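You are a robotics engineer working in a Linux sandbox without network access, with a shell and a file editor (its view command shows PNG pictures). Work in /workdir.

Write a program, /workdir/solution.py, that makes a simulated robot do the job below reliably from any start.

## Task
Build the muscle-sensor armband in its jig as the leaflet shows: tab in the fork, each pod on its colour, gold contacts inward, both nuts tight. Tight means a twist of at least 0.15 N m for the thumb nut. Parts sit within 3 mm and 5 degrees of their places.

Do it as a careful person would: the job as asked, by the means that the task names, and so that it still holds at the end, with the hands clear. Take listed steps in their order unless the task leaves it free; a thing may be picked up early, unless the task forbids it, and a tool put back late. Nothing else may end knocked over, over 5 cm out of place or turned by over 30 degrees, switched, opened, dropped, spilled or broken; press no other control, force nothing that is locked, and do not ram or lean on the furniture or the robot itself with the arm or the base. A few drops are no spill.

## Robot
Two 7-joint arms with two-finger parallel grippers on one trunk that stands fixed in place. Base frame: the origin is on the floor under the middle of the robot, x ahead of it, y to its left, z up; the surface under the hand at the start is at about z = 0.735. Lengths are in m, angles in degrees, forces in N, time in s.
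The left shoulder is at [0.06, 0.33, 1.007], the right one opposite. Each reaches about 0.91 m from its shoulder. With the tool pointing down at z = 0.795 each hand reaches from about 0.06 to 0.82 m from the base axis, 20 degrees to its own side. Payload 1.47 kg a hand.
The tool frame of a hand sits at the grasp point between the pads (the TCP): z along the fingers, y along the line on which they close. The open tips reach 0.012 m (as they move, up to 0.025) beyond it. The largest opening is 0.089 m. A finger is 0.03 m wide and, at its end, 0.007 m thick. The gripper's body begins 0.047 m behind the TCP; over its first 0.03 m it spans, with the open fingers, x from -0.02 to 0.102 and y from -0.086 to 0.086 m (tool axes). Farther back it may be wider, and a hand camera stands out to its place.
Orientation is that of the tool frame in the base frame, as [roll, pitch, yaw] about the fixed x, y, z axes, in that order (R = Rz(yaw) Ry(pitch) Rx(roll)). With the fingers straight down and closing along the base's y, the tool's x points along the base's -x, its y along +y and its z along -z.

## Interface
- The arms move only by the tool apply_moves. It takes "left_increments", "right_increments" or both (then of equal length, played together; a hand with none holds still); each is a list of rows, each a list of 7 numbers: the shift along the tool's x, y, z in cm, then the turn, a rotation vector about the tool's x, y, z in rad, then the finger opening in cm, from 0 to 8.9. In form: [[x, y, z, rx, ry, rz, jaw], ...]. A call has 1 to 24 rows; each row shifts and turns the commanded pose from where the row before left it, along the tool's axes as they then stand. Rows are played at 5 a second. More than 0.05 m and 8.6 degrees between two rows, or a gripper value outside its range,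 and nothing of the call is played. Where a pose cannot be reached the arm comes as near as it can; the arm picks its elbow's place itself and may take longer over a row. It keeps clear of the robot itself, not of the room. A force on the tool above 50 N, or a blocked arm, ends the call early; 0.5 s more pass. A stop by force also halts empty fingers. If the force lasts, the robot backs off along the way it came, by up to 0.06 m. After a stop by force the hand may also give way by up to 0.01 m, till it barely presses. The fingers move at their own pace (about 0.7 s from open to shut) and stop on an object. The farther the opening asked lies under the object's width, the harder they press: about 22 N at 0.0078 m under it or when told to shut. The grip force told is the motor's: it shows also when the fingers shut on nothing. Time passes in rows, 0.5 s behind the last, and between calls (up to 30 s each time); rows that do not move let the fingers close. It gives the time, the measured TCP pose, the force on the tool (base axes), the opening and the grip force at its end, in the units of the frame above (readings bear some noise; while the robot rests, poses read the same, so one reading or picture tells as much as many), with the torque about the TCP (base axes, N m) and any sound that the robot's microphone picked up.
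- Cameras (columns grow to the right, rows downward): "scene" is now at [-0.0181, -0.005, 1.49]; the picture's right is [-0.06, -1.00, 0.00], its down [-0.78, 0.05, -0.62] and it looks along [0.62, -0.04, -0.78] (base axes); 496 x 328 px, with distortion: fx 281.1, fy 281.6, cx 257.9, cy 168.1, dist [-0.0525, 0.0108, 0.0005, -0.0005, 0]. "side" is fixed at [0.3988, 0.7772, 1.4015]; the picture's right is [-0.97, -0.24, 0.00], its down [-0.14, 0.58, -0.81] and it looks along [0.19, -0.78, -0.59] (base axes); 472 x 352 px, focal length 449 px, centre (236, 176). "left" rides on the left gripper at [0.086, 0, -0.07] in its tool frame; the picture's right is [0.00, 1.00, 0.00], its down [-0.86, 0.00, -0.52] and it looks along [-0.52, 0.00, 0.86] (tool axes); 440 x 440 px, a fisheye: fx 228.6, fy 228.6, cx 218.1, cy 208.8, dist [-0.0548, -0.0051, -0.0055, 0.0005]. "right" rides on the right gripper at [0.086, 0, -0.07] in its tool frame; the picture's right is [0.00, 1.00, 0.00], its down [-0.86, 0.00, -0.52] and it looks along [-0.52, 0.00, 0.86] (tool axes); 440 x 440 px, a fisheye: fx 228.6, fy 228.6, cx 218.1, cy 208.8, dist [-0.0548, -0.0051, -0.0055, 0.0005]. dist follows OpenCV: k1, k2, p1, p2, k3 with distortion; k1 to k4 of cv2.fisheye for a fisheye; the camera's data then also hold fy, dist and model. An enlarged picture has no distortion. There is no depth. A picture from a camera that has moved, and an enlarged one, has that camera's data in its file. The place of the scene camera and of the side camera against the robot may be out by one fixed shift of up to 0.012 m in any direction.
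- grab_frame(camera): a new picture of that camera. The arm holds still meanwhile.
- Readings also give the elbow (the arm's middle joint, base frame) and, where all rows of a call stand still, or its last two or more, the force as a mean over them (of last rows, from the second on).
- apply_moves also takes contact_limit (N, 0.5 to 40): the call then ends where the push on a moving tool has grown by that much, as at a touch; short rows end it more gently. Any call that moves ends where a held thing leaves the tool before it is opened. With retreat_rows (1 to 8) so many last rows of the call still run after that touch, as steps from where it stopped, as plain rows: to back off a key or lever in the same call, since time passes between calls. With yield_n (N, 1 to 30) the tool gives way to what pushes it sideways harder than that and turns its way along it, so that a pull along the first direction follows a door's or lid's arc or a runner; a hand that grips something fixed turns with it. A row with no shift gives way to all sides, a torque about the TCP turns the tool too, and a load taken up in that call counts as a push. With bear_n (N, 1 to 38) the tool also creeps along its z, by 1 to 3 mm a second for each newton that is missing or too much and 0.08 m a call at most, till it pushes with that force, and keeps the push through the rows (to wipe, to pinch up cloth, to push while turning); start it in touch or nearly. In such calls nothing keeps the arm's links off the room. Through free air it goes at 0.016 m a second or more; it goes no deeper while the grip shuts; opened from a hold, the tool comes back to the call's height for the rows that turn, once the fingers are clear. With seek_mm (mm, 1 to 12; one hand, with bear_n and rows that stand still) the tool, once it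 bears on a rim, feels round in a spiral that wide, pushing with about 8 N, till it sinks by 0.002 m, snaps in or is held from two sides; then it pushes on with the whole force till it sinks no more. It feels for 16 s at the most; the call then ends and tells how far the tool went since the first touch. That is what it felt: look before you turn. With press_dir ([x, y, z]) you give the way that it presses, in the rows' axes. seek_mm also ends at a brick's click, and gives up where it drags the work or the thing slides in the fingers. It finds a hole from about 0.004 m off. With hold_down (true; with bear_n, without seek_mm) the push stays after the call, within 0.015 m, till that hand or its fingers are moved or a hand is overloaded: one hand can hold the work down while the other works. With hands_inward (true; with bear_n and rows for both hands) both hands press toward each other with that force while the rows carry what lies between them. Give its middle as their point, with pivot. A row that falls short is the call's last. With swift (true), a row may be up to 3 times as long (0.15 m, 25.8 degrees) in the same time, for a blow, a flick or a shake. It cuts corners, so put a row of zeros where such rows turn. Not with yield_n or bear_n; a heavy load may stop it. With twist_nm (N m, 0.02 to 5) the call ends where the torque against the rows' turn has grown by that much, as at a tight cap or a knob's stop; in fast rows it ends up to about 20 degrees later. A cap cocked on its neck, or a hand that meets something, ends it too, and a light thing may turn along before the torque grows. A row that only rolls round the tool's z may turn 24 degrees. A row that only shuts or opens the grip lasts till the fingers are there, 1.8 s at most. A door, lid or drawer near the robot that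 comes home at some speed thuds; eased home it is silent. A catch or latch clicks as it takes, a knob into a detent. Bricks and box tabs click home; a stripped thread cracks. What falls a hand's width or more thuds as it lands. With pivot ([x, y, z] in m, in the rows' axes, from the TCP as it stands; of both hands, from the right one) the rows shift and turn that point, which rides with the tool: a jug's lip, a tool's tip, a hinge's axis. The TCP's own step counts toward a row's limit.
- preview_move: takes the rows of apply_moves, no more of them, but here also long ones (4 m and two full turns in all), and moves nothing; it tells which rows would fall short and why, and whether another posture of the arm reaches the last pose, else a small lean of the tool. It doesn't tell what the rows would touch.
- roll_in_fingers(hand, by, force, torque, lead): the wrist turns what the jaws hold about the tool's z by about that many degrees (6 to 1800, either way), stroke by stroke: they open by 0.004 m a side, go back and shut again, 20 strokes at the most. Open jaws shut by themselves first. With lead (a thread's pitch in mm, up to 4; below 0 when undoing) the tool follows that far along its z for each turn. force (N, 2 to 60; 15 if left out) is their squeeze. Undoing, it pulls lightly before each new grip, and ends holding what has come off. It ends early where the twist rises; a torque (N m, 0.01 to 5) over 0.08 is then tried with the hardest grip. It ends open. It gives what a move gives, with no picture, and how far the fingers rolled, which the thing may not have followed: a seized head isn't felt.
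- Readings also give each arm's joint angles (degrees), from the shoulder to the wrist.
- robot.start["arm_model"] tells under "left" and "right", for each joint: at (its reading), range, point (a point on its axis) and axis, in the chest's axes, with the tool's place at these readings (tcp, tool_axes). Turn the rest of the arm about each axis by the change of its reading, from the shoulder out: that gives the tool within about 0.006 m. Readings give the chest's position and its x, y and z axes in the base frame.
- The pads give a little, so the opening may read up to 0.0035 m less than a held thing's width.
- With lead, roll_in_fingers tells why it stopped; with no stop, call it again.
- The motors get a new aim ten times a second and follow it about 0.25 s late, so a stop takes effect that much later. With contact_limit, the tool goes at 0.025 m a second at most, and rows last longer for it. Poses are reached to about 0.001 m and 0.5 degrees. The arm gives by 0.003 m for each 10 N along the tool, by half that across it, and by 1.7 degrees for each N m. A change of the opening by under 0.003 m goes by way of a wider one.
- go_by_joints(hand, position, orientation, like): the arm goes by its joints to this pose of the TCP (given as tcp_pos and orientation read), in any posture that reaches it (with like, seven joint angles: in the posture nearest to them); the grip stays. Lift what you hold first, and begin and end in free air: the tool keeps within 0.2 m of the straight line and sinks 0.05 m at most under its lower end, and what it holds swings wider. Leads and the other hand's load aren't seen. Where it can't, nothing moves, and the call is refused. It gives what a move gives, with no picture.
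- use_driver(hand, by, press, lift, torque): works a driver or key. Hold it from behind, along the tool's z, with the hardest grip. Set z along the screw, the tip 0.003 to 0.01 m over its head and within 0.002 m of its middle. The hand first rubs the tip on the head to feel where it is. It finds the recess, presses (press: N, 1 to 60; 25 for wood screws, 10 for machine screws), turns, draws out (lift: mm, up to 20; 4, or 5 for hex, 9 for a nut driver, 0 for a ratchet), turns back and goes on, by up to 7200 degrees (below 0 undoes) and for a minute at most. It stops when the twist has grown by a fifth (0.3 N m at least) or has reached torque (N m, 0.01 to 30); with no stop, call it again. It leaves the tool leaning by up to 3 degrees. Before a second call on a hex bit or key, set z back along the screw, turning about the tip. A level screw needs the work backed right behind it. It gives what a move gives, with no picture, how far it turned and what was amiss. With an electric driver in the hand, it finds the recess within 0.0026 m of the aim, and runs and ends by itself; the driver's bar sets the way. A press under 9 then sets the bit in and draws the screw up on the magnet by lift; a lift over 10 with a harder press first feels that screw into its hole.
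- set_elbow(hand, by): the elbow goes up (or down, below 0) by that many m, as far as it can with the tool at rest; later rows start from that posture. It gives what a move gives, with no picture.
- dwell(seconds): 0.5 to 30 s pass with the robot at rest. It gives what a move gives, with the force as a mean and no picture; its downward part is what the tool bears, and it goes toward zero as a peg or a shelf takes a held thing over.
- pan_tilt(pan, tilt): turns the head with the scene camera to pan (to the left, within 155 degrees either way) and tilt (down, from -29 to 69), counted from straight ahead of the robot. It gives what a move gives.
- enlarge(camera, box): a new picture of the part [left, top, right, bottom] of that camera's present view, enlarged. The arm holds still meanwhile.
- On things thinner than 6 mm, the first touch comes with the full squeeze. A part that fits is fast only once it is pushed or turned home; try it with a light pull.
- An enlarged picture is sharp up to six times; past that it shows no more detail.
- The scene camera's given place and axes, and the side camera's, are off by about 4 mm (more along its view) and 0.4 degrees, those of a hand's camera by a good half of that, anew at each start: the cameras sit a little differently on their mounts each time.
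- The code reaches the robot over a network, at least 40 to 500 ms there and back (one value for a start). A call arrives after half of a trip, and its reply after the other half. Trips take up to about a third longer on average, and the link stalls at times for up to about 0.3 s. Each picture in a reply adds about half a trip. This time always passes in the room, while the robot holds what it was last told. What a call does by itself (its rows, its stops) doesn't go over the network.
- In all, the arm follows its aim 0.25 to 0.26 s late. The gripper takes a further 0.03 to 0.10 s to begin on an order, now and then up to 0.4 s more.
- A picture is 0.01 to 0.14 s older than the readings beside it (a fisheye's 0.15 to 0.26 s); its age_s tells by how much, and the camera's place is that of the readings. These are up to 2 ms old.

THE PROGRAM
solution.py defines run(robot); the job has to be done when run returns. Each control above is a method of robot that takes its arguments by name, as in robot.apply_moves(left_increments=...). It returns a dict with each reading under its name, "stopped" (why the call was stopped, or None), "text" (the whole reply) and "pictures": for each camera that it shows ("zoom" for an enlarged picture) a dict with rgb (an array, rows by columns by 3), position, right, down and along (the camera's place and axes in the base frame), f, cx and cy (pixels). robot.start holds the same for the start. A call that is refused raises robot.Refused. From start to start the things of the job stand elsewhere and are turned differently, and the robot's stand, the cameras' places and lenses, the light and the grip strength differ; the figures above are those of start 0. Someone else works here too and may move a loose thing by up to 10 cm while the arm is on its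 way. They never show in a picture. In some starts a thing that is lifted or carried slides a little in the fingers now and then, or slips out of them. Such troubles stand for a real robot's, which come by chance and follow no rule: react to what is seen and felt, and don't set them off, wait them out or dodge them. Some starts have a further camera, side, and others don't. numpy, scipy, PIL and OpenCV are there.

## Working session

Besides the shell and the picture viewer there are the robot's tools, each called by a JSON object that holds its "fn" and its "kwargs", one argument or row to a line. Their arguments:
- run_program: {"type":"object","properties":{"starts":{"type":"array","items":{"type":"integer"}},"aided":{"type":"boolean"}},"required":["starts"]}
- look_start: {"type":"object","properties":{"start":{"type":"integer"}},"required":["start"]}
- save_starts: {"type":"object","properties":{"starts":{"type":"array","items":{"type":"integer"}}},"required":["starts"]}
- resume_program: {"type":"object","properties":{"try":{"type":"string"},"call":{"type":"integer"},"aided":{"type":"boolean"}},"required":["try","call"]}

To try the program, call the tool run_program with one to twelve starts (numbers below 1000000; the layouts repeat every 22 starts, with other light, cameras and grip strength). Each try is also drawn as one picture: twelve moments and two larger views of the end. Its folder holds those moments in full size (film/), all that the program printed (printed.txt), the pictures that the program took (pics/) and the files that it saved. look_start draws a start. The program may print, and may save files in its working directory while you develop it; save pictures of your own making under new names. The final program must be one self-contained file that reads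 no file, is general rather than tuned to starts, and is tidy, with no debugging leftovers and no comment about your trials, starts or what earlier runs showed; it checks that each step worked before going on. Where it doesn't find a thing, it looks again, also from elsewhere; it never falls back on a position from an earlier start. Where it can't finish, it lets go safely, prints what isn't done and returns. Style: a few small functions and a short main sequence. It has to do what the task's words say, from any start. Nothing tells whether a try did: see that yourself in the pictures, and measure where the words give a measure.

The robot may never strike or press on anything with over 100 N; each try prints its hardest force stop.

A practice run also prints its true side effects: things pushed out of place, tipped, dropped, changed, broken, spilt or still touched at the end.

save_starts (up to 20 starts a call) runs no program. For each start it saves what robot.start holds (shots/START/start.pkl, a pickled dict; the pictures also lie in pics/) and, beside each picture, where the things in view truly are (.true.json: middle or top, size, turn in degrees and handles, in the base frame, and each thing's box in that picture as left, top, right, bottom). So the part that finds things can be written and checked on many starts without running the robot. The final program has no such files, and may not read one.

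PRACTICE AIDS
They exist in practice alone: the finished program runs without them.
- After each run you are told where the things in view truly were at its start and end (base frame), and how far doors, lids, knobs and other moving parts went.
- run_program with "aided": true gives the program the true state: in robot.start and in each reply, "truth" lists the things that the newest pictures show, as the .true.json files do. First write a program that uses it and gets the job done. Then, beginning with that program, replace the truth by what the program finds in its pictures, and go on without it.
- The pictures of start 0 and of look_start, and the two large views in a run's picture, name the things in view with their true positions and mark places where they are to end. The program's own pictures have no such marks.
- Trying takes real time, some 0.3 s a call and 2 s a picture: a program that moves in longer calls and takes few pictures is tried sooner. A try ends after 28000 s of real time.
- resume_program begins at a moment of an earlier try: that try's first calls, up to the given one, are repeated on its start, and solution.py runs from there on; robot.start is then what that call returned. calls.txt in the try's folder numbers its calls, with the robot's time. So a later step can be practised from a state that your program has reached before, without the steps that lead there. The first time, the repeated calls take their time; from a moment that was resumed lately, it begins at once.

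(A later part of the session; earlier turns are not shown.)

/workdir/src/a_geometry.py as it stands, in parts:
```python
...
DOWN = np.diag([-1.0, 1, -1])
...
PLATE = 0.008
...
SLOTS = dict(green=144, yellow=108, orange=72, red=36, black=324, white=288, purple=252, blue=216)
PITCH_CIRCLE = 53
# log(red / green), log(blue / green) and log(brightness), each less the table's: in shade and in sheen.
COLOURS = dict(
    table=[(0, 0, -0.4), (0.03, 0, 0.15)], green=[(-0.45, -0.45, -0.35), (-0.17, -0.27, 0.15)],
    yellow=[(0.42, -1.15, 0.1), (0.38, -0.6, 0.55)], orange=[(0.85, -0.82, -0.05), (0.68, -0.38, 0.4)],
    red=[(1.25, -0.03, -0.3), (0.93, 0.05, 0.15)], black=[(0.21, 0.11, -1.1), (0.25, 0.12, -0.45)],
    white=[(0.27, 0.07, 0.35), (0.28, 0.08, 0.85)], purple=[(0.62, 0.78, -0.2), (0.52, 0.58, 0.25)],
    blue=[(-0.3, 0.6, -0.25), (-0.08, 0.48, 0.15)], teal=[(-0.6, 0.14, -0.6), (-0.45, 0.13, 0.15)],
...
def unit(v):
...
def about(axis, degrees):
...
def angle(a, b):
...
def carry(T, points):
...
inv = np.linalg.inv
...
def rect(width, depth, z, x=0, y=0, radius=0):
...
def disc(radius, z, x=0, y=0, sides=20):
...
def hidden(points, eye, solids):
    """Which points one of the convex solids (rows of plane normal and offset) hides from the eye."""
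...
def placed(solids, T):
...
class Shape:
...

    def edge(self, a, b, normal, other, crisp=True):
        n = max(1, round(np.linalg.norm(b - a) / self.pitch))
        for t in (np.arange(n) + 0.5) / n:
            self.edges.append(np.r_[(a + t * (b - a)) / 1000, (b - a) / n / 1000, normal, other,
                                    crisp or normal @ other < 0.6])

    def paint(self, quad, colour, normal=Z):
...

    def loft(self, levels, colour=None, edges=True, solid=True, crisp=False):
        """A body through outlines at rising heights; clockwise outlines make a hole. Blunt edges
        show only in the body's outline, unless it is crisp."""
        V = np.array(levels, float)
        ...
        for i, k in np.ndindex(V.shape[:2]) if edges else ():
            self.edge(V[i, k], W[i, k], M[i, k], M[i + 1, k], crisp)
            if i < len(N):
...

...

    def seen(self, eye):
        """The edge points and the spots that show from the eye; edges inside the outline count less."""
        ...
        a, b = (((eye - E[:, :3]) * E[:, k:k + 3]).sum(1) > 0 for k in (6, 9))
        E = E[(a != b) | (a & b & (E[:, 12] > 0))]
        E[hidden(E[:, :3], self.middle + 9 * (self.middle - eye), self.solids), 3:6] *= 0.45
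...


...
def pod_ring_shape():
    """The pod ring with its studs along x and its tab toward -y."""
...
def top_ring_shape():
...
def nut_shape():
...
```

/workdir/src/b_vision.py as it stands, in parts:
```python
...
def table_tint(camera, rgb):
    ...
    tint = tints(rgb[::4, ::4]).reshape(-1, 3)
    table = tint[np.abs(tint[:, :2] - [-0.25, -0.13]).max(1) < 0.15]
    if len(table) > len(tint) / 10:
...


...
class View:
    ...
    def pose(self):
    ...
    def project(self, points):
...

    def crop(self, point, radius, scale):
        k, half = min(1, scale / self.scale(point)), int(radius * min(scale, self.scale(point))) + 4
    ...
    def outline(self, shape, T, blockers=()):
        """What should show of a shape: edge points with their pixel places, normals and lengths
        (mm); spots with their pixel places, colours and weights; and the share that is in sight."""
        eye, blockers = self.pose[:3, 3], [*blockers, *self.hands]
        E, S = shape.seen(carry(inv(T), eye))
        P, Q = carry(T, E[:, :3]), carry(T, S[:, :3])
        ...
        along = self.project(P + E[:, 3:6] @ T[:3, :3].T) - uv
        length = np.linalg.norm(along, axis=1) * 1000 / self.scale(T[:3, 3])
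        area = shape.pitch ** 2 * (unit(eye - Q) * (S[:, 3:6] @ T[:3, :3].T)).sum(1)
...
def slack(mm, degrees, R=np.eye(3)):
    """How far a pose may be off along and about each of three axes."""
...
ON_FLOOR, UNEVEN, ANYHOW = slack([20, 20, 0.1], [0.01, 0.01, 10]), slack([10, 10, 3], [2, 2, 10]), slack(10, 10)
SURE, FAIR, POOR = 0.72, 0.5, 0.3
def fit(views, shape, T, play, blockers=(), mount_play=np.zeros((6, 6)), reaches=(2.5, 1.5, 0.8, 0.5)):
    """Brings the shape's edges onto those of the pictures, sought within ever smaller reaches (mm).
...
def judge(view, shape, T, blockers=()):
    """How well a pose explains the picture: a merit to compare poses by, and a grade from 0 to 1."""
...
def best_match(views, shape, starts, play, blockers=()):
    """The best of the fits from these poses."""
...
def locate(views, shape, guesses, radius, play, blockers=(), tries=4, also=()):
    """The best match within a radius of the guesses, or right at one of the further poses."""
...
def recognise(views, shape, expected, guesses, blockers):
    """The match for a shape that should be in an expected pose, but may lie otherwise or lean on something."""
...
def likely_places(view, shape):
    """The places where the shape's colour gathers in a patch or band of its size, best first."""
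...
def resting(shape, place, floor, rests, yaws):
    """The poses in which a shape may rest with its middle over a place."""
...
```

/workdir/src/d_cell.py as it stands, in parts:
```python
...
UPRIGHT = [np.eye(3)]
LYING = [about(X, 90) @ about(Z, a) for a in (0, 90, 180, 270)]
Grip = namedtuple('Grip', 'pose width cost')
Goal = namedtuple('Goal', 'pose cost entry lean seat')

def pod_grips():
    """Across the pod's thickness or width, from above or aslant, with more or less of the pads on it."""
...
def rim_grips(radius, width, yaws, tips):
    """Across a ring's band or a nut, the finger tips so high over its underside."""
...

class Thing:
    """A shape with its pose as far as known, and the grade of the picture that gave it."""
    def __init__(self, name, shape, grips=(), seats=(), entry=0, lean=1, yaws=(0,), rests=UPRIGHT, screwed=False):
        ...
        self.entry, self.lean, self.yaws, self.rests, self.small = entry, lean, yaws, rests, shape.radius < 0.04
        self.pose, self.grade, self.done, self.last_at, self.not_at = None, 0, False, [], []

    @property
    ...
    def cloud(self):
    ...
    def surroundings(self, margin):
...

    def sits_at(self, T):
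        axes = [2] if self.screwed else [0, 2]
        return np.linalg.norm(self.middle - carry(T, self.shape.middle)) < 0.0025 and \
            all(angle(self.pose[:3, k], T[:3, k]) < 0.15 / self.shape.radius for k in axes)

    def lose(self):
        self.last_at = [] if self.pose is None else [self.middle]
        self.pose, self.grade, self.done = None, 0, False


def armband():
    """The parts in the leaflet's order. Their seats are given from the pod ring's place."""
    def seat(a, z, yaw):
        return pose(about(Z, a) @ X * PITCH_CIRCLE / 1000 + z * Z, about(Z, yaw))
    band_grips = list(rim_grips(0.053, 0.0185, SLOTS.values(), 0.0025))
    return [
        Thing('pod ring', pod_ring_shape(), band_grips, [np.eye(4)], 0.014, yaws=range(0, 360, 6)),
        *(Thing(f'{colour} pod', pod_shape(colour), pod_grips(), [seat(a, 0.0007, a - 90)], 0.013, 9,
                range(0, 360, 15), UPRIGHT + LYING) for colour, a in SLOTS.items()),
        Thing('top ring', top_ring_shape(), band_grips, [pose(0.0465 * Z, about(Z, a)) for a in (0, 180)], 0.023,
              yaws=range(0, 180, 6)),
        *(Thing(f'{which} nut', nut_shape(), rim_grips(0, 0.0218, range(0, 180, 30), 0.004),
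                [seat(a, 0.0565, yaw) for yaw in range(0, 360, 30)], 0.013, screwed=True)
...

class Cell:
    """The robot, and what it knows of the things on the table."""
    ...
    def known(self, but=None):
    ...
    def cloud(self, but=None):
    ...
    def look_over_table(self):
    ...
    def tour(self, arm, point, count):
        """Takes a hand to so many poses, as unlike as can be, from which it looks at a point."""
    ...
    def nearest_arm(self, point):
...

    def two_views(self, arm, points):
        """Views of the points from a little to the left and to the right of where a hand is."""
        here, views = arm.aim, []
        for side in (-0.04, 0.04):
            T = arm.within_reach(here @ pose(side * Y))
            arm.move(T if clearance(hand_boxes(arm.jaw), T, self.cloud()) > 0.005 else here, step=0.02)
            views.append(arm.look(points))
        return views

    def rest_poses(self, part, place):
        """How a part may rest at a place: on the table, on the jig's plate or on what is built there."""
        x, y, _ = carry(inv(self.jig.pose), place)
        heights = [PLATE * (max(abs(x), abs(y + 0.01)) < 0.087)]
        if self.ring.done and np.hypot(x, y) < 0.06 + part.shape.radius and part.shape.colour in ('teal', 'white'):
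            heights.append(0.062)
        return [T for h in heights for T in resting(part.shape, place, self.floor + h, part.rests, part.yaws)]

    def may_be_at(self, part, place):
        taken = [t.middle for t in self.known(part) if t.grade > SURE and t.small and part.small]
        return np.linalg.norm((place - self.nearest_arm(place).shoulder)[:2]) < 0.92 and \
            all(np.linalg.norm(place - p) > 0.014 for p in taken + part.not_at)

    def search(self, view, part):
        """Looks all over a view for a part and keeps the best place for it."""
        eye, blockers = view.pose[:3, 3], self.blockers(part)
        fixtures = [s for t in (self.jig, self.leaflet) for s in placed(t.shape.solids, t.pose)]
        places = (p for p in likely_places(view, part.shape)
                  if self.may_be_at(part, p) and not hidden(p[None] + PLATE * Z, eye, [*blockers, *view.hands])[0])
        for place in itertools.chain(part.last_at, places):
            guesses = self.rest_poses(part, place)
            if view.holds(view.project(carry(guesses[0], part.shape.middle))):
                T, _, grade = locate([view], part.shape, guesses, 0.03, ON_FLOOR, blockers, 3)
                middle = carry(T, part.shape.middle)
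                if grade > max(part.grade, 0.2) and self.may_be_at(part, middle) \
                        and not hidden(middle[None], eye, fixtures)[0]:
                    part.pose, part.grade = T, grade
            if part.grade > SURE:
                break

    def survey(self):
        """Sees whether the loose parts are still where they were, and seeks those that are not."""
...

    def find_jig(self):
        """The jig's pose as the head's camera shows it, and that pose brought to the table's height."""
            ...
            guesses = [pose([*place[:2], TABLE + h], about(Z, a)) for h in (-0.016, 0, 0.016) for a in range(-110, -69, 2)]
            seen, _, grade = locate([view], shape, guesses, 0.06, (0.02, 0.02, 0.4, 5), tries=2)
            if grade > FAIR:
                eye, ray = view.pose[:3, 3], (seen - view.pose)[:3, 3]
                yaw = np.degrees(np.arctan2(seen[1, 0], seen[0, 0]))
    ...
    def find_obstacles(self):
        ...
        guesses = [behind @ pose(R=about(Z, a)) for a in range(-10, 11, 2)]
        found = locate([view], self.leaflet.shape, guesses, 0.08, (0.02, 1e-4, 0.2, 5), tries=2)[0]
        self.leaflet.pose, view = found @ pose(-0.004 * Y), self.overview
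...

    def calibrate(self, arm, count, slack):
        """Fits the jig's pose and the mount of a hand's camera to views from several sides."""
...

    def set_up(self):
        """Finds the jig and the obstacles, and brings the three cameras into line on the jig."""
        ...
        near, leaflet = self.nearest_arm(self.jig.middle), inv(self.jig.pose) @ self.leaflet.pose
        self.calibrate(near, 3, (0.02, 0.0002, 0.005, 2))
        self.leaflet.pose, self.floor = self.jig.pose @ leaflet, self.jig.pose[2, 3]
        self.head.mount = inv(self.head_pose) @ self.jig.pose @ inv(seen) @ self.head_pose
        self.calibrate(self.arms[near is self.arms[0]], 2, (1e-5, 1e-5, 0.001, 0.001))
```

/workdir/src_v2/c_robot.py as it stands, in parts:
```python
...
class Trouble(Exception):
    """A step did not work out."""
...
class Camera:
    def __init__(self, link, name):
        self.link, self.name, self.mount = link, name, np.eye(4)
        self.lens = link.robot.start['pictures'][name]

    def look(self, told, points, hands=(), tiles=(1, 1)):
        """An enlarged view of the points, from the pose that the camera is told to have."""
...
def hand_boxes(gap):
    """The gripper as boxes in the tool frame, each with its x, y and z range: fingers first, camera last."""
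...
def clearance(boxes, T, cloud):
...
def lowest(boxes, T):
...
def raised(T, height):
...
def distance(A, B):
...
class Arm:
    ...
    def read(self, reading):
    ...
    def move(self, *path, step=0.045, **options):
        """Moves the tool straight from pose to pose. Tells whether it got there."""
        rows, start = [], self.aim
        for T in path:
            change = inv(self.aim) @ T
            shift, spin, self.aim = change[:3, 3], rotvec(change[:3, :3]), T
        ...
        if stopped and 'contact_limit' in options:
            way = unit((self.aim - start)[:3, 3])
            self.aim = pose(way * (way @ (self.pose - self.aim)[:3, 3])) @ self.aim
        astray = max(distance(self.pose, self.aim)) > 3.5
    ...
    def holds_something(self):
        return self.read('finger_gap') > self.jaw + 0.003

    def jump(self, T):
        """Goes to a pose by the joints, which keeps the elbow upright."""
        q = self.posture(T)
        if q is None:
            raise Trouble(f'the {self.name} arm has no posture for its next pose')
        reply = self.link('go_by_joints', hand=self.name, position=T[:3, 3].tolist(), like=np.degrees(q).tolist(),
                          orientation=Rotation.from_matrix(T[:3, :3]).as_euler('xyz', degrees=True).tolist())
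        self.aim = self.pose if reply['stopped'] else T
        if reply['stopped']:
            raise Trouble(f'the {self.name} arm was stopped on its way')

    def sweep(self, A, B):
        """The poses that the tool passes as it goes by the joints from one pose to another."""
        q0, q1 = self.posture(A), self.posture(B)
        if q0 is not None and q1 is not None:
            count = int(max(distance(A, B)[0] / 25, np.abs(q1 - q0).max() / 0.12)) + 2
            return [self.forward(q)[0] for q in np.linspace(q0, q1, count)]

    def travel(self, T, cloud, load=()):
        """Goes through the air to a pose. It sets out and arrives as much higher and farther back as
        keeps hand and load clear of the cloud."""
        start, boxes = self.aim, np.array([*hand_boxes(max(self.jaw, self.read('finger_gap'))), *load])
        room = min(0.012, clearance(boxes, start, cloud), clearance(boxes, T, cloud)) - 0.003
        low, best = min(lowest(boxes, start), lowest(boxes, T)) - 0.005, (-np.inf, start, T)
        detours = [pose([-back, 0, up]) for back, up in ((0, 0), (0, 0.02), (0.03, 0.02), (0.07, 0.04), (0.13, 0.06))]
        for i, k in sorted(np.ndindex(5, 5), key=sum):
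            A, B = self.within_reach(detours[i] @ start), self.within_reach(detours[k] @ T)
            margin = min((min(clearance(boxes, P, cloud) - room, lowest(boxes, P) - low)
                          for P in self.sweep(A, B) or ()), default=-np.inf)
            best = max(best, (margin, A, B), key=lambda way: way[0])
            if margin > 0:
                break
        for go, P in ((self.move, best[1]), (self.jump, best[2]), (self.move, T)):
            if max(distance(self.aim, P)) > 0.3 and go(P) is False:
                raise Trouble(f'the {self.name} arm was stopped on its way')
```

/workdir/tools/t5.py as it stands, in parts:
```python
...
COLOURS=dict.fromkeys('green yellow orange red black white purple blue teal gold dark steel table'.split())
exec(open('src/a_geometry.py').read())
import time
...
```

```bash
cd /workdir && python3 - <<'EOF'
p='src/a_geometry.py'; s=open(p).read()
s=s.replace('''            self.edges.append(np.r_[(a + t * (b - a)) / 1000, (b - a) / n / 1000, normal, other,
                                    crisp or normal @ other < 0.6])
''','''            self.edges.append(np.r_[(a + t * (b - a)) / 1000, (b - a) / n / 1000, normal, other, scale])
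''')
s=s.replace('''    def edge(self, a, b, normal, other, crisp=True):
        n = max(1, round(np.linalg.norm(b - a) / self.pitch))
''','''    def edge(self, a, b, normal, other, scale=0):
        """An edge between two faces. Inside the outline a blunt one shows only above some scale (px / m)."""
        n, scale = max(1, round(np.linalg.norm(b - a) / self.pitch)), scale if normal @ other > 0.6 else 0
''')
s=s.replace('''    def loft(self, levels, colour=None, edges=True, solid=True, crisp=False):
        """A body through outlines at rising heights; clockwise outlines make a hole. Blunt edges
        show only in the body's outline, unless it is crisp."""''','''    def loft(self, levels, colour=None, edges=True, solid=True, scale=np.inf):
        """A body through outlines at rising heights; clockwise outlines make a hole."""''')
s=s.replace(", crisp)",", scale)").replace("crisp=True)","scale=2500)")
s=s.replace("def seen(self, eye):","def seen(self, eye, scale):").replace("(a & b & (E[:, 12] > 0))","(a & b & (E[:, 12] < scale))")
open(p,'w').write(s)

p='src/b_vision.py'; s=open(p).read()
s=s.replace('''        eye, blockers = self.pose[:3, 3], [*blockers, *self.hands]
        E, S = shape.seen(carry(inv(T), eye))''','''        eye, scale, blockers = self.pose[:3, 3], self.scale(T[:3, 3]), [*blockers, *self.hands]
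        E, S = shape.seen(carry(inv(T), eye), scale)''').replace("axis=1) * 1000 / self.scale(T[:3, 3])","axis=1) * 1000 / scale")
open(p,'w').write(s)

p='src/c_robot.py'; s=open(p).read()
s=s.replace('''        self.link, self.name, self.mount = link, name, np.eye(4)
''','''        self.link, self.name, self.mount, self.cast = link, name, np.eye(4), TABLE_TINT
''')
s=s.replace('''        rows, start = [], self.aim
        for T in path:
''','''        rows, way = [], unit((path[-1] - (self.aim, *path)[-2])[:3, 3])
        for T in path:
''').replace('''            way = unit((self.aim - start)[:3, 3])
''','')
s=s.replace('''        return self.read('finger_gap') > self.jaw + 0.003
''','''        return self.read('finger_gap') > self.jaw + 0.003 and self.read('grasp_force') > 5
''')
a=s.index('    def jump(')
s=s[:a]+'''    def jump(self, T):
        """Goes to a pose by the joints, which keeps the elbow upright, or else straight."""
        q, euler = self.posture(T), Rotation.from_matrix(T[:3, :3]).as_euler('xyz', degrees=True)
        if q is None:
            return self.move(T, step=0.02)
        try:
            stopped = self.link('go_by_joints', hand=self.name, position=T[:3, 3].tolist(),
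                                orientation=euler.tolist(), like=np.degrees(q).tolist())['stopped']
        except Trouble:
            return self.move(T, step=0.02)
        self.aim = self.pose if stopped else T
        return not stopped

    def route(self, A, B, splits=2):
        """The stops of a way by the joints, enough that it neither sags nor swings wide, and the poses passed."""
        q0, q1 = self.posture(A), self.posture(B)
        if q0 is None or q1 is None:
            return None
        count = int(max(distance(A, B)[0] / 25, np.abs(q1 - q0).max() / 0.12)) + 3
        passed = [self.forward(q)[0] for q in np.linspace(q0, q1, count)]
        line, track = np.linspace(A[:3, 3], B[:3, 3], count), np.array(passed)[:, :3, 3]
        if splits and (track[:, 2].min() < line[:, 2].min() - 0.015 or np.linalg.norm(track - line, axis=1).max() > 0.15):
            middle = self.within_reach(pose(line[count // 2], passed[count // 2][:3, :3]))
            first, second = self.route(A, middle, splits - 1), self.route(middle, B, splits - 1)
            if first and second:
                return first[0] + second[0], first[1] + second[1]
        return [B], passed

    def travel(self, T, cloud, load=()):
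        """Goes through the air to a pose. It sets out and arrives as much higher and farther back as
        keeps hand and load clear of the cloud."""
        start, boxes = self.aim, np.array([*hand_boxes(max(self.jaw, self.read('finger_gap'))), *load])
        room = min(0.012, clearance(boxes, start, cloud), clearance(boxes, T, cloud)) - 0.003
        low, best = min(lowest(boxes, start), lowest(boxes, T)) - 0.005, (-np.inf, start, [T])
        detours = [pose([-back, 0, up]) for back, up in ((0, 0), (0, 0.02), (0.03, 0.02), (0.07, 0.04), (0.13, 0.06))]
        for i, k in sorted(np.ndindex(5, 5), key=sum):
            A, B = self.within_reach(detours[i] @ start), self.within_reach(detours[k] @ T)
            stops, passed = self.route(A, B) or ([], [])
            margin = min((min(clearance(boxes, P, cloud) - room, lowest(boxes, P) - low) for P in passed), default=-np.inf)
            best = max(best, (margin, A, stops), key=lambda way: way[0])
            if margin > 0:
                break
        for go, P in ((self.move, best[1]), *((self.jump, P) for P in best[2]), (self.move, T)):
            if max(distance(self.aim, P)) > 0.3 and not go(P):
                raise Trouble(f'the {self.name} arm was stopped on its way')
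'''
open(p,'w').write(s)

p='src/a_geometry.py'; s=open(p).read()
s=s.replace('''# log(red / green), log(blue / green) and log(brightness), each less the table's: in shade and in sheen.
''','''# A tint is log(red / green), log(blue / green) and log(brightness). Those of the COLOURS are given
# less the table's, in shade and in sheen.
TABLE_TINT = -0.25, -0.13
''')
open(p,'w').write(s)
p='src/b_vision.py'; s=open(p).read()
s=s.replace("tint[:, :2] - [-0.25, -0.13]","tint[:, :2] - TABLE_TINT")
open(p,'w').write(s)
EOF
python3 - <<'EOF'
p='/workdir/src/d_cell.py'; s=open(p).read()
s=s.replace('''LYING = [about(X, 90) @ about(Z, a) for a in (0, 90, 180, 270)]
''','''POD_RESTS = UPRIGHT + [about(X, 90) @ about(Z, a) for a in (0, 90, 180, 270)]
NUT_RESTS = [about(Y, a) for a in (0, 90, 180)]
''')
a=s.index('def pod_grips'); b=s.index('class Thing')
s=s[:a]+'''def grips_round(point, widths, yaws, tilts, holds):
    """Grips from all sides. A hold is how far a point lies from the finger tips and aside (mm), and its cost."""
    for yaw, tilt, (depth, aside, cost) in itertools.product(yaws, tilts, holds):
        R = about(Z, yaw) @ DOWN @ about(Y, tilt)
        yield Grip(pose((point + R @ [aside, 0, depth - 25]) / 1000, R), widths[yaw % 180 > 0], cost)


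def pod_grips():
    holds = (11, 0, 0), (11, 4, 1.3), (11, -4, 1.3), (4, 0, 1.2), (0, 7, 4), (0, -7, 4), (-3, 0, 12)
    return grips_round([0, -0.8, 36], (0.0168, 0.026), range(0, 360, 90), range(-105, 106, 15), holds)


def nut_grips():
    holds = (5.5, 0, 0), (2, 0, 6), (2.5, 8, 3), (2.5, -8, 3), (-1, 7, 12), (-1, -7, 12)
    return grips_round([0, 0, 9.5], (0.0218, 0.0218), range(0, 360, 30), range(-180, 180, 15), holds)


def band_grips():
    """Across a ring's band at one of its slots."""
    for yaw, flip, tilt in itertools.product(SLOTS.values(), (90, 270), range(-30, 31, 15)):
        R = about(Z, yaw + flip) @ DOWN @ about(Y, tilt)
        T = pose(about(Z, yaw) @ X * PITCH_CIRCLE / 1000 - R @ [-0.008 * np.sign(R[2, 0].round(3)), 0, 0.025], R)
        yield Grip(raised(T, 0.0025 - lowest(hand_boxes(0.0185), T)), 0.0185, abs(tilt) / 5)


'''+s[b:]
s=s.replace('''        self.pose, self.grade, self.done, self.last_at, self.not_at = None, 0, False, [], []
''','''        self.pose, self.grade, self.done, self.pushes = None, 0, False, 0
        self.last_at, self.not_at, self.last_overview = [], [], None
''')
s=s.replace('''    def sits_at(self, T):
        axes = [2] if self.screwed else [0, 2]
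        return np.linalg.norm(self.middle - carry(T, self.shape.middle)) < 0.0025 and \\
            all(angle(self.pose[:3, k], T[:3, k]) < 0.15 / self.shape.radius for k in axes)

    def lose(self):
        self.last_at = [] if self.pose is None else [self.middle]
        self.pose, self.grade, self.done = None, 0, False
''','''    def sits_at(self, T, above=0):
        """Whether the thing is in this pose, or no more than so much above it."""
        off, axes = self.middle - carry(T, self.shape.middle), [2] if self.screwed else [0, 2]
        return np.linalg.norm(off - np.clip(off[2], 0, above) * Z) < 0.0025 and \\
            all(angle(self.pose[:3, k], T[:3, k]) < 0.15 / self.shape.radius for k in axes)

    def lose(self):
        if self.grade > SURE:
            self.last_at = [self.middle]
        self.pose, self.grade, self.done = None, 0, False
''')
s=s.replace('''    band_grips = list(rim_grips(0.053, 0.0185, SLOTS.values(), 0.0025))
''','''    studs = [seat(a, 0.0565, yaw) for a in (0, 180) for yaw in range(0, 360, 30)]
''').replace("pod_ring_shape(), band_grips,","pod_ring_shape(), band_grips(),").replace("top_ring_shape(), band_grips,","top_ring_shape(), band_grips(),").replace("UPRIGHT + LYING)","POD_RESTS)")
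a=s.index("        *(Thing(f'{which} nut'"); b=s.index('class Cell')
s=s[:a]+'''        *(Thing(f'{which} nut', nut_shape(), nut_grips(), studs, 0.013, 1, range(0, 360, 15), NUT_RESTS, True)
          for which in ('first', 'second'))]


'''+s[b:]
a=s.index("    def two_views"); b=s.index("    def find_jig")
s=s[:a]+'''    def two_views(self, arm, points):
        """Views of the points from a little to the left and to the right of where a hand is, and so
        far back that the fingers do not hide them."""
        here, views = arm.aim, []
        back = np.clip(0.024 - (carry(inv(here), points) @ [1, 0, 0.75]).min(), 0, 0.03)
        for side in (-0.04, 0.04):
            T = here @ pose([-back, side, 0])
            T = arm.within_reach(raised(T, max(0, (here - T)[2, 3])))
            ways = (T, arm.within_reach(here @ pose(side * Y)))
            arm.move(next((T for T in ways if clearance(hand_boxes(arm.jaw), T, self.cloud()) > 0.005), here), step=0.02)
            views.append(arm.look(points))
        return views

    def seats(self, part):
        """The poses in which a part belongs in the armband."""
        base = self.ring.pose if self.ring.done else raised(self.jig.pose, PLATE)
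        taken = [p for p in self.parts if p.done and p is not part and p.screwed]
        return [base @ seat for seat in part.seats if not any(p.sits_at(base @ seat) for p in taken)]

    def rest_poses(self, part, place):
        """How a part may rest at a place: on the table, on the jig's plate or on what is built there."""
        x, y, _ = carry(inv(self.jig.pose), place)
        heights = [PLATE * (max(abs(x), abs(y + 0.01)) < 0.087)]
        if self.ring.done and np.hypot(x, y) < 0.06 + part.shape.radius and part.shape.colour in ('teal', 'white'):
            heights.append(0.062)
        return [T for h in heights for T in resting(part.shape, place, self.floor + h, part.rests, part.yaws)]

    def may_be_at(self, part, place):
        taken = [t.middle for t in self.known(part) if t.grade > SURE and t.small and part.small]
        return np.linalg.norm((place - self.nearest_arm(place).shoulder)[:2]) < 0.92 and \\
            all(np.linalg.norm(place - p) > 0.014 for p in taken + part.not_at)

    def is_background(self, part, match):
        """Whether a match is hidden by a fixture, or was to be seen already while the part was elsewhere."""
        middle = carry(match.pose, part.shape.middle)
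        fixtures = [s for t in (self.jig, self.leaflet) for s in placed(t.shape.solids, t.pose)]
        if hidden(middle[None], self.overview.pose[:3, 3], fixtures)[0]:
            return True
        view, place = part.last_overview or (None, middle)
        return np.linalg.norm(middle - place) > 0.025 and \\
            best_match([view], part.shape, [match.pose], ON_FLOOR).grade > 0.8 * match.grade

    def search(self, view, part):
        """Looks all over a view for a part and keeps the best place for it."""
        eye, blockers = view.pose[:3, 3], self.blockers(part)
        places = (p for p in likely_places(view, part.shape)
                  if self.may_be_at(part, p) and not hidden(p[None] + PLATE * Z, eye, [*blockers, *view.hands])[0])
        for place in itertools.chain(part.last_at, places):
            guesses = self.rest_poses(part, place)
            if view.holds(view.project(carry(guesses[0], part.shape.middle))):
                match = locate([view], part.shape, guesses, 0.03, ON_FLOOR, blockers, 3)
                if match.grade > max(part.grade, POOR) and self.may_be_at(part, carry(match.pose, part.shape.middle)) \\
                        and not self.is_background(part, match):
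                    part.pose, part.grade = match.pose, match.grade
            if part.grade > SURE:
                break

    def survey(self):
        """Sees whether the loose parts are still where they were, and seeks those that are not."""
        view = self.look_over_table()
        loose = sorted((p for p in self.parts if not p.done), key=lambda p: (p.small, p.shape.colour == 'white'))
        for part in (p for p in loose if p.pose is not None):
            match = locate([view], part.shape, [part.pose], 0.003, ON_FLOOR, self.blockers(part), also=[part.pose])
            if match.grade > FAIR and part.grade > SURE:
                part.last_overview = view, part.middle
            elif match.grade < 0.35 and view.outline(part.shape, part.pose, self.blockers(part))[2] > 0.5:
                part.lose()
        for part in (p for p in loose if p.pose is None):
            self.search(view, part)
            if part.grade > SURE:
                part.last_overview = view, part.middle

    def inspect(self, arm, part):
        """Finds the exact pose of a part that a hand is above. Tells whether it is there."""
        for _ in range(2):
            place, views = part.middle, self.two_views(arm, part.surroundings(0.014))
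            seats = [T for T in self.seats(part) if np.linalg.norm(carry(T, part.shape.middle) - place) < 0.03]
            match = recognise(views, part.shape, [part.pose, *seats[:2]], [part.pose, *self.rest_poses(part, place)],
                              self.blockers(part))
            if match.grade < 0.4 or np.linalg.norm(carry(match.pose, part.shape.middle) - place) < 0.012:
                break
            part.pose = match.pose
        if match.grade < (0.55 if part.small else 0.42):
            part.not_at.append(place)
            part.lose()
            return False
        part.pose, part.grade, part.last_at, part.not_at = match.pose, 1, [], []
        if part.screwed and angle(match.pose[:3, 2], Z) > 10:
            part.pose = match.pose @ pose(R=about(Z, np.degrees(np.arctan2(match.pose[2, 1], match.pose[2, 0]))))
        return True

    def confirm(self, part):
        """Takes a closer look at where a part seems to be."""
        if part.pose is None:
            return False
        arm = self.nearest_arm(part.middle)
        for _ in self.tour(arm, part.middle, 1):
            return self.inspect(arm, part)
        part.not_at.append(part.middle)
        part.lose()
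        return False

    def seek(self, part):
        """Looks with the hands' cameras for a part that the head's camera does not show well."""
        if self.confirm(part):
            return
        around = [self.jig.middle + [x, y, 0] for x in (0.08, -0.2) for y in (0.25, -0.25)]
        for point in (*part.last_at, self.jig.middle, *around):
            arm, point = self.nearest_arm(point), np.r_[point[:2], self.floor + 0.02]
            for _ in self.tour(arm, point, 2):
                self.search(arm.look(point + disc(0.14, 0)), part)
                if self.confirm(part):
                    return
        part.not_at = []
        raise Trouble(f'the {part.name} is not to be found')

'''+s[b:]
s=s.replace("0.06, (0.02, 0.02, 0.4, 5), tries=2)","0.06, slack(20, [0.4, 0.4, 5]), tries=2)").replace("            if grade > FAIR:\n                eye, ray","            if grade > 0.45:\n                eye, ray")
s=s.replace("0.08, (0.02, 1e-4, 0.2, 5), tries=2)[0]","0.08, slack([20, 20, 0.1], [0.2, 0.2, 5]), tries=2).pose")
a=s.index("    def calibrate"); b=s.index("    def set_up")
s=s[:a]+'''    def calibrate(self, arm, count, play):
        """Fits the jig's pose and the mount of a hand's camera to views from several sides."""
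        jig, views, blockers = self.jig, [], self.blockers(self.jig)
        for _ in self.tour(arm, jig.middle, count):
            views += self.two_views(arm, carry(jig.pose, rect(210, 210, 8, y=-10) / 1000))
        if not views:
            raise Trouble(f'the {arm.name} camera cannot get to the jig')
        if play.any():
            seen = [locate([view], jig.shape, [jig.pose], 0.03, slack([20, 20, 10], [0.3, 0.3, 2]), blockers).pose
                    for view in views]
            jig.pose = pose(np.median(seen - jig.pose, 0)[:3, 3] * [1, 1, 0]) @ jig.pose
        jig.pose = fit(views, jig.shape, jig.pose, play, blockers, slack(2, 0.1), (6, 5, 4, 3, 2, 1.5, 1, 0.8, 0.5, 0.5))
        if np.mean([judge(view, jig.shape, jig.pose, blockers)[1] for view in views]) < POOR:
            raise Trouble(f'the {arm.name} camera does not show the jig as it should')

'''+s[b:]
s=s.replace("self.calibrate(near, 3, (0.02, 0.0002, 0.005, 2))","self.calibrate(near, 3, slack([20, 20, 0.2], [0.005, 0.005, 2]))").replace("2, (1e-5, 1e-5, 0.001, 0.001))","2, slack(0, 0))")
open(p,'w').write(s)
EOF
```

```text
(no output)
```

```bash
cd /workdir; ls; ls runs src dev tools; wc -l src/*.py; cat build.sh; cat src/a_geometry.py
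```

```text
__pycache__
build.sh
dev
pics
runs
shots
solution.py
src
src_v2
start0
tools
v
dev:
base0.py
hook.py
kin.py
vis0.py
x1.py
x2.py
x3.py
x4.py
x5.py

runs:
002_start0
003_start0
004_start0
005_start0
006_start0
006_start1
006_start10
006_start2
006_start3
006_start4
006_start5
006_start6
006_start7
006_start8
006_start9
007_start0
008_start0
009_start1
009_start2
009_start3
009_start4
010_start1
011_start1
011_start2
011_start3
011_start4
012_start1
012_start4
013_start1
013_start2
013_start3
013_start4
014_start4
015_start4

src:
a_geometry.py
b_vision.py
c_robot.py
d_cell.py
e_task.py

tools:
fitlib.py
geom.py
geom2.py
geom3.py
geom4.py
l.py
lg.sh
lib.py
mock.py
mont.py
prep.py
r2.py
raw.py
rect.py
showlog.py
t1.py
t10.py
t11.py
t12.py
t13.py
t14.py
t15.py
t16.py
t17.py
t18.py
t19.py
t2.py
t20.py
t21.py
t22.py
t23.py
t24.py
t3.py
t4.py
t5.py
t6.py
t7.py
t8.py
t9.py
  252 src/a_geometry.py
  280 src/b_vision.py
  208 src/c_robot.py
  312 src/d_cell.py
  272 src/e_task.py
 1324 total
#!/bin/bash
# build.sh [dev [extra.py]]
cd /workdir; cat src/*.py > solution.py
if [ "$1" = dev ]; then cat dev/hook.py >> solution.py; [ -n "$2" ] && cat $2 >> solution.py; fi
python3 -m pyflakes solution.py 2>/dev/null | grep -v "redefinition of unused '_'"; python3 -m py_compile solution.py; wc -l solution.py
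"""Builds the muscle-sensor armband in its jig.

The parts are found by fitting their shapes to camera pictures. Each is then picked, measured in
the fingers, set in its place and looked at again. Poses are 4 x 4 matrices in the base frame.
"""
import itertools
from collections import namedtuple

import cv2
import numpy as np
from numpy.lib.stride_tricks import sliding_window_view
from scipy.linalg import block_diag
from scipy.spatial import cKDTree
from scipy.spatial.transform import Rotation

X, Y, Z = np.eye(3)
DOWN = np.diag([-1.0, 1, -1])
TABLE = 0.735
PLATE = 0.008
# The pods in the leaflet's order, each with the angle of its slot in the ring.
SLOTS = dict(green=144, yellow=108, orange=72, red=36, black=324, white=288, purple=252, blue=216)
PITCH_CIRCLE = 53
# A tint is log(red / green), log(blue / green) and log(brightness). Those of the COLOURS are given
# less the table's, in shade and in sheen.
TABLE_TINT = -0.25, -0.13
COLOURS = dict(
    table=[(0, 0, -0.4), (0.03, 0, 0.15)], green=[(-0.45, -0.45, -0.35), (-0.17, -0.27, 0.15)],
    yellow=[(0.42, -1.15, 0.1), (0.38, -0.6, 0.55)], orange=[(0.85, -0.82, -0.05), (0.68, -0.38, 0.4)],
    red=[(1.25, -0.03, -0.3), (0.93, 0.05, 0.15)], black=[(0.21, 0.11, -1.1), (0.25, 0.12, -0.45)],
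    white=[(0.27, 0.07, 0.35), (0.28, 0.08, 0.85)], purple=[(0.62, 0.78, -0.2), (0.52, 0.58, 0.25)],
    blue=[(-0.3, 0.6, -0.25), (-0.08, 0.48, 0.15)], teal=[(-0.6, 0.14, -0.6), (-0.45, 0.13, 0.15)],
    gold=[(0.35, -0.35, -0.45), (0.42, -0.45, 0.1)], steel=[(0.27, 0.11, 0.05), (0.27, 0.11, 0.45)],
    slate=[(0.22, 0.12, -0.6), (0.26, 0.14, 0.07)])


# ---------------------------------------------------------------- poses

def unit(v):
    return v / (np.linalg.norm(v, axis=-1, keepdims=True) + 1e-12)


def turn(vector):
    return cv2.Rodrigues(np.asarray(vector, float))[0]


def about(axis, degrees):
    return turn(axis * np.radians(degrees))


def rotvec(R):
    return Rotation.from_matrix(R).as_rotvec()


def angle(a, b):
    return np.degrees(np.arccos(np.clip(unit(a) @ unit(b), -1, 1)))


def pose(p=(0, 0, 0), R=np.eye(3)):
    T = np.eye(4)
    T[:3, :3], T[:3, 3] = R, p
    return T


def carry(T, points):
    return points @ T[:3, :3].T + T[:3, 3]


def turned(T, R, pivot):
    return pose(pivot - R @ pivot, R) @ T


inv = np.linalg.inv


# ---------------------------------------------------------------- shapes (given in mm, kept in m)

def rect(width, depth, z, x=0, y=0, radius=0):
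    corners = np.array([[1, -1, 0], [1, 1, 0], [-1, 1, 0], [-1, -1, 0]])
    points = corners * [width / 2 - radius, depth / 2 - radius, 0] + [x, y, z]
    if radius:
        a = np.radians(np.arange(16) // 4 * 90 + np.arange(16) % 4 * 30 - 90)
        points = np.repeat(points, 4, 0) + radius * np.c_[np.cos(a), np.sin(a), 0 * a]
    return points


def disc(radius, z, x=0, y=0, sides=20):
    a = (np.arange(sides) + 0.5) * 2 * np.pi / sides
    return np.c_[x + radius * np.cos(a), y + radius * np.sin(a), z + 0 * a]


def hidden(points, eye, solids):
    """Which points one of the convex solids (rows of plane normal and offset) hides from the eye."""
    out = np.zeros(len(points), bool)
    for planes in solids:
        a = points @ planes[:, :3].T - planes[:, 3] + 1e-4
        b = eye @ planes[:, :3].T - planes[:, 3] + 1e-4
        t = a / np.where(a == b, 1e-12, a - b)
        out |= np.where(a > b, t, 0).max(1) < np.where(a > b, 1, t).min(1)
    return out


def placed(solids, T):
    return [np.c_[s[:, :3] @ T[:3, :3].T, s[:, 3] + s[:, :3] @ T[:3, :3].T @ T[:3, 3]] for s in solids]


class Shape:
    """Points along a thing's edges, coloured spots on its faces, the solids that it fills, and the
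    half turns after which it looks nearly the same."""

    def __init__(self, colour, pitch=1.5):
        self.colour, self.pitch = colour, pitch
        self.edges, self.spots, self.solids, self.flips = [], [], [], []

    def edge(self, a, b, normal, other, scale=0):
        """An edge between two faces. Inside the outline a blunt one shows only above some scale (px / m)."""
        n, scale = max(1, round(np.linalg.norm(b - a) / self.pitch)), scale if normal @ other > 0.6 else 0
        for t in (np.arange(n) + 0.5) / n:
            self.edges.append(np.r_[(a + t * (b - a)) / 1000, (b - a) / n / 1000, normal, other, scale])

    def paint(self, quad, colour, normal=Z):
        a, b, c, d = quad
        m, n = (round(np.linalg.norm(side) / self.pitch / 2.5 + 0.2) for side in (b - a, d - a))
        for s, t in itertools.product((np.arange(m) + 0.5) / max(m, 1), (np.arange(n) + 0.5) / max(n, 1)):
            p = (1 - t) * (a + s * (b - a)) + t * (d + s * (c - d))
            self.spots.append(np.r_[p / 1000, normal, list(COLOURS).index(colour)])

    def mark(self, outline, colour=None, normal=Z):
        for a, b in zip(outline, np.roll(outline, -1, 0)):
            self.edge(a, b, normal, normal)
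        if colour:
            self.paint(outline, colour)

    def loft(self, levels, colour=None, edges=True, solid=True, scale=np.inf):
        """A body through outlines at rising heights; clockwise outlines make a hole."""
        V = np.array(levels, float)
        W = np.roll(V, -1, 1)
        N = unit(np.cross(W[:-1] - V[:-1] + W[1:] - V[1:], V[1:] - V[:-1]))
        M = np.concatenate([0 * N[:1] - Z, N, 0 * N[:1] + Z])
        for i, k in np.ndindex(V.shape[:2]) if edges else ():
            self.edge(V[i, k], W[i, k], M[i, k], M[i + 1, k], scale)
            if i < len(N):
                self.edge(V[i, k], V[i + 1, k], N[i, k - 1], N[i, k], scale)
        for i, k in np.ndindex(N.shape[:2]) if colour else ():
            self.paint([V[i, k], W[i, k], W[i + 1, k], V[i + 1, k]], colour, N[i, k])
        if solid:
            normals = np.r_[N.reshape(-1, 3), [-Z, Z]]
            anchors = np.r_[V[:-1].reshape(-1, 3), V[[0, -1], 0]] / 1000
            self.solids.append(np.c_[normals, (normals * anchors).sum(1)])

    def finish(self):
        self.edges, self.spots = np.array(self.edges), np.array(self.spots)
        self.cloud = np.r_[self.edges[:, :3], self.spots[:, :3]]
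        self.middle = np.array([0, 0, self.cloud[:, 2].max() / 2])
        self.radius = np.linalg.norm(self.cloud - self.middle, axis=1).max()
        return self

    def seen(self, eye, scale):
        """The edge points and the spots that show from the eye; edges inside the outline count less."""
        E, S = self.edges, self.spots
        a, b = (((eye - E[:, :3]) * E[:, k:k + 3]).sum(1) > 0 for k in (6, 9))
        E = E[(a != b) | (a & b & (E[:, 12] < scale))]
        E[hidden(E[:, :3], self.middle + 9 * (self.middle - eye), self.solids), 3:6] *= 0.45
        S = S[(unit(eye - S[:, :3]) * S[:, 3:6]).sum(1) > 0.2]
        return [rows[~hidden(rows[:, :3], eye, self.solids)] for rows in (E, S)]


def pod_shape(colour):
    """A sensor pod on its foot tenon, which has the shorter chamfer; the gold contacts face -y."""
    s, r = Shape(colour), 2.05
    rounding = [(r * np.sin(a) + 0.01, r - r * np.cos(a)) for a in np.radians([0, 30, 60, 90])]
    levels = [(c, 9.3 + h) for c, h in rounding] + [(c, 45.3 - h) for c, h in rounding[::-1]]
    s.loft([rect(26 - 2 * (r - c), 15 - 2 * (r - c), z, radius=c) for c, z in levels], colour, solid=False)
    s.loft([rect(24.8, 13.8, z) for z in (9.9, 44.7)], edges=False)
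    s.loft([rect(10.6, 3.8, 0), rect(14, 8, 3), rect(14, 8, 9.3)], scale=2500)
    s.loft([rect(14, 8, 45.3), rect(14, 8, 49.2), rect(10.2, 4.6, 54)], scale=2500)
    for end in (-1, 1):
        s.paint(rect(22, 11, 27.3 + 18 * end), colour, end * Z)
        s.loft([rect(14.2, 8.2, z + 20.5 * end) for z in (24.8, 29.8)], colour, edges=False, solid=False)
    for z in (17.3, 27.2, 37.1):
        s.loft([rect(17.5, 2.5, z + h, y=-7.75) for h in (-2.8, 2.8)], 'gold')
    s.flips = [turned(np.eye(4), about(axis, 180), 0.0273 * Z) for axis in (Y, Z, X)]
    return s.finish()


def band_shape(colour):
    """The ten-sided band that both rings are made of."""
    s = Shape(colour, 2)
    outer, inner = ([disc(r / np.cos(np.pi / 10), z, sides=10) for z in (0, 10)] for r in (62, 44))
    s.loft(outer, solid=False)
    s.loft([level[::-1] for level in inner], colour, solid=False)
    for k in range(10):
        s.loft([[o[k - 1], o[k], i[k], i[k - 1]] for o, i in zip(outer, inner)], edges=False)
        s.paint(rect(16, 6, 10, x=56) @ about(Z, 36 * k + 18).T, colour)
    for a in SLOTS.values():
        s.mark(rect(8.5, 14.6, 10, x=PITCH_CIRCLE) @ about(Z, a).T)
    return s


def pod_ring_shape():
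    """The pod ring with its studs along x and its tab toward -y."""
    s = band_shape('slate')
    for (colour, a), x in itertools.product(SLOTS.items(), (46.15, 59.35)):
        s.mark(rect(4.1, 24, 10.2, x=x) @ about(Z, a).T, colour)
    s.loft([rect(16, 17, z, y=-72.5) for z in (0, 10)])
    for x in (-PITCH_CIRCLE, PITCH_CIRCLE):
        s.loft([disc(5, z, x, sides=12) for z in (10, 46.5)])
        s.loft([disc(r, z, x, sides=10) for r, z in ((2.45, 46.5), (2.45, 64.5), (1.45, 65.5))])
    return s.finish()


def top_ring_shape():
    s = band_shape('teal')
    for x in (-PITCH_CIRCLE, PITCH_CIRCLE):
        s.mark(disc(3.1, 10, x, sides=12))
    return s.finish()


def nut_shape():
    s = Shape('white', 1)
    s.loft([disc(8, 0), disc(8, 5)])
    s.loft([disc(10.9, 5), disc(10.9, 13.4), disc(10.3, 14)], 'white')
    s.mark(disc(2.7, 14))
    s.mark(disc(2.7, 0), normal=-Z)
    for a in range(0, 360, 60):
        s.paint(rect(4, 4, 14, x=7) @ about(Z, a).T, 'white')
        s.paint(rect(4, 4, 0, x=5.5) @ about(Z, a).T, 'white', -Z)
    s.flips = [turned(np.eye(4), about(Y, 180), 0.007 * Z)]
    return s.finish()


def jig_shape():
    """The jig's plate with its pins, its fork toward -y and its label, and the two racks beside it."""
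    s = Shape('steel', 3)
    s.loft([rect(169, 179.2, z, y=-10) for z in (0, 8)])
    s.paint(rect(160, 160, 8, y=-4), 'steel')
    s.mark(rect(76, 10, 8.2, y=-91.2), 'white')
    for a in range(0, 360, 72):
        x, y, _ = about(Z, a) @ X * 39.6
        s.loft([disc(4, 8, x, y, 12), disc(4, 15.1, x, y, 12), disc(1.85, 18, x, y, 12)])
    for side in (-1, 1):
        s.loft([rect(7.75 - c, 11.7 - c, z, 12.35 * side, -73.5) for c, z in ((0, 8), (0, 14.9), (2.4, 18.3))])
        s.loft([rect(219, 44.2, z, 225 * side, 85) for z in (0, 8)])
        s.loft([rect(179.5, 22, z, 225 * side, 85) for z in (8, 18.3)])
        s.paint(rect(176, 20, 18.3, 225 * side, 85), 'white')
    return s.finish()


def leaflet_shape():
    """The leaflet's board, leaning back toward +y from its foot."""
    s = Shape('white', 4)
    s.loft([rect(418, 4, 0, y=2), rect(418, 4, 265, y=145)], 'white')
    return s.finish()
```

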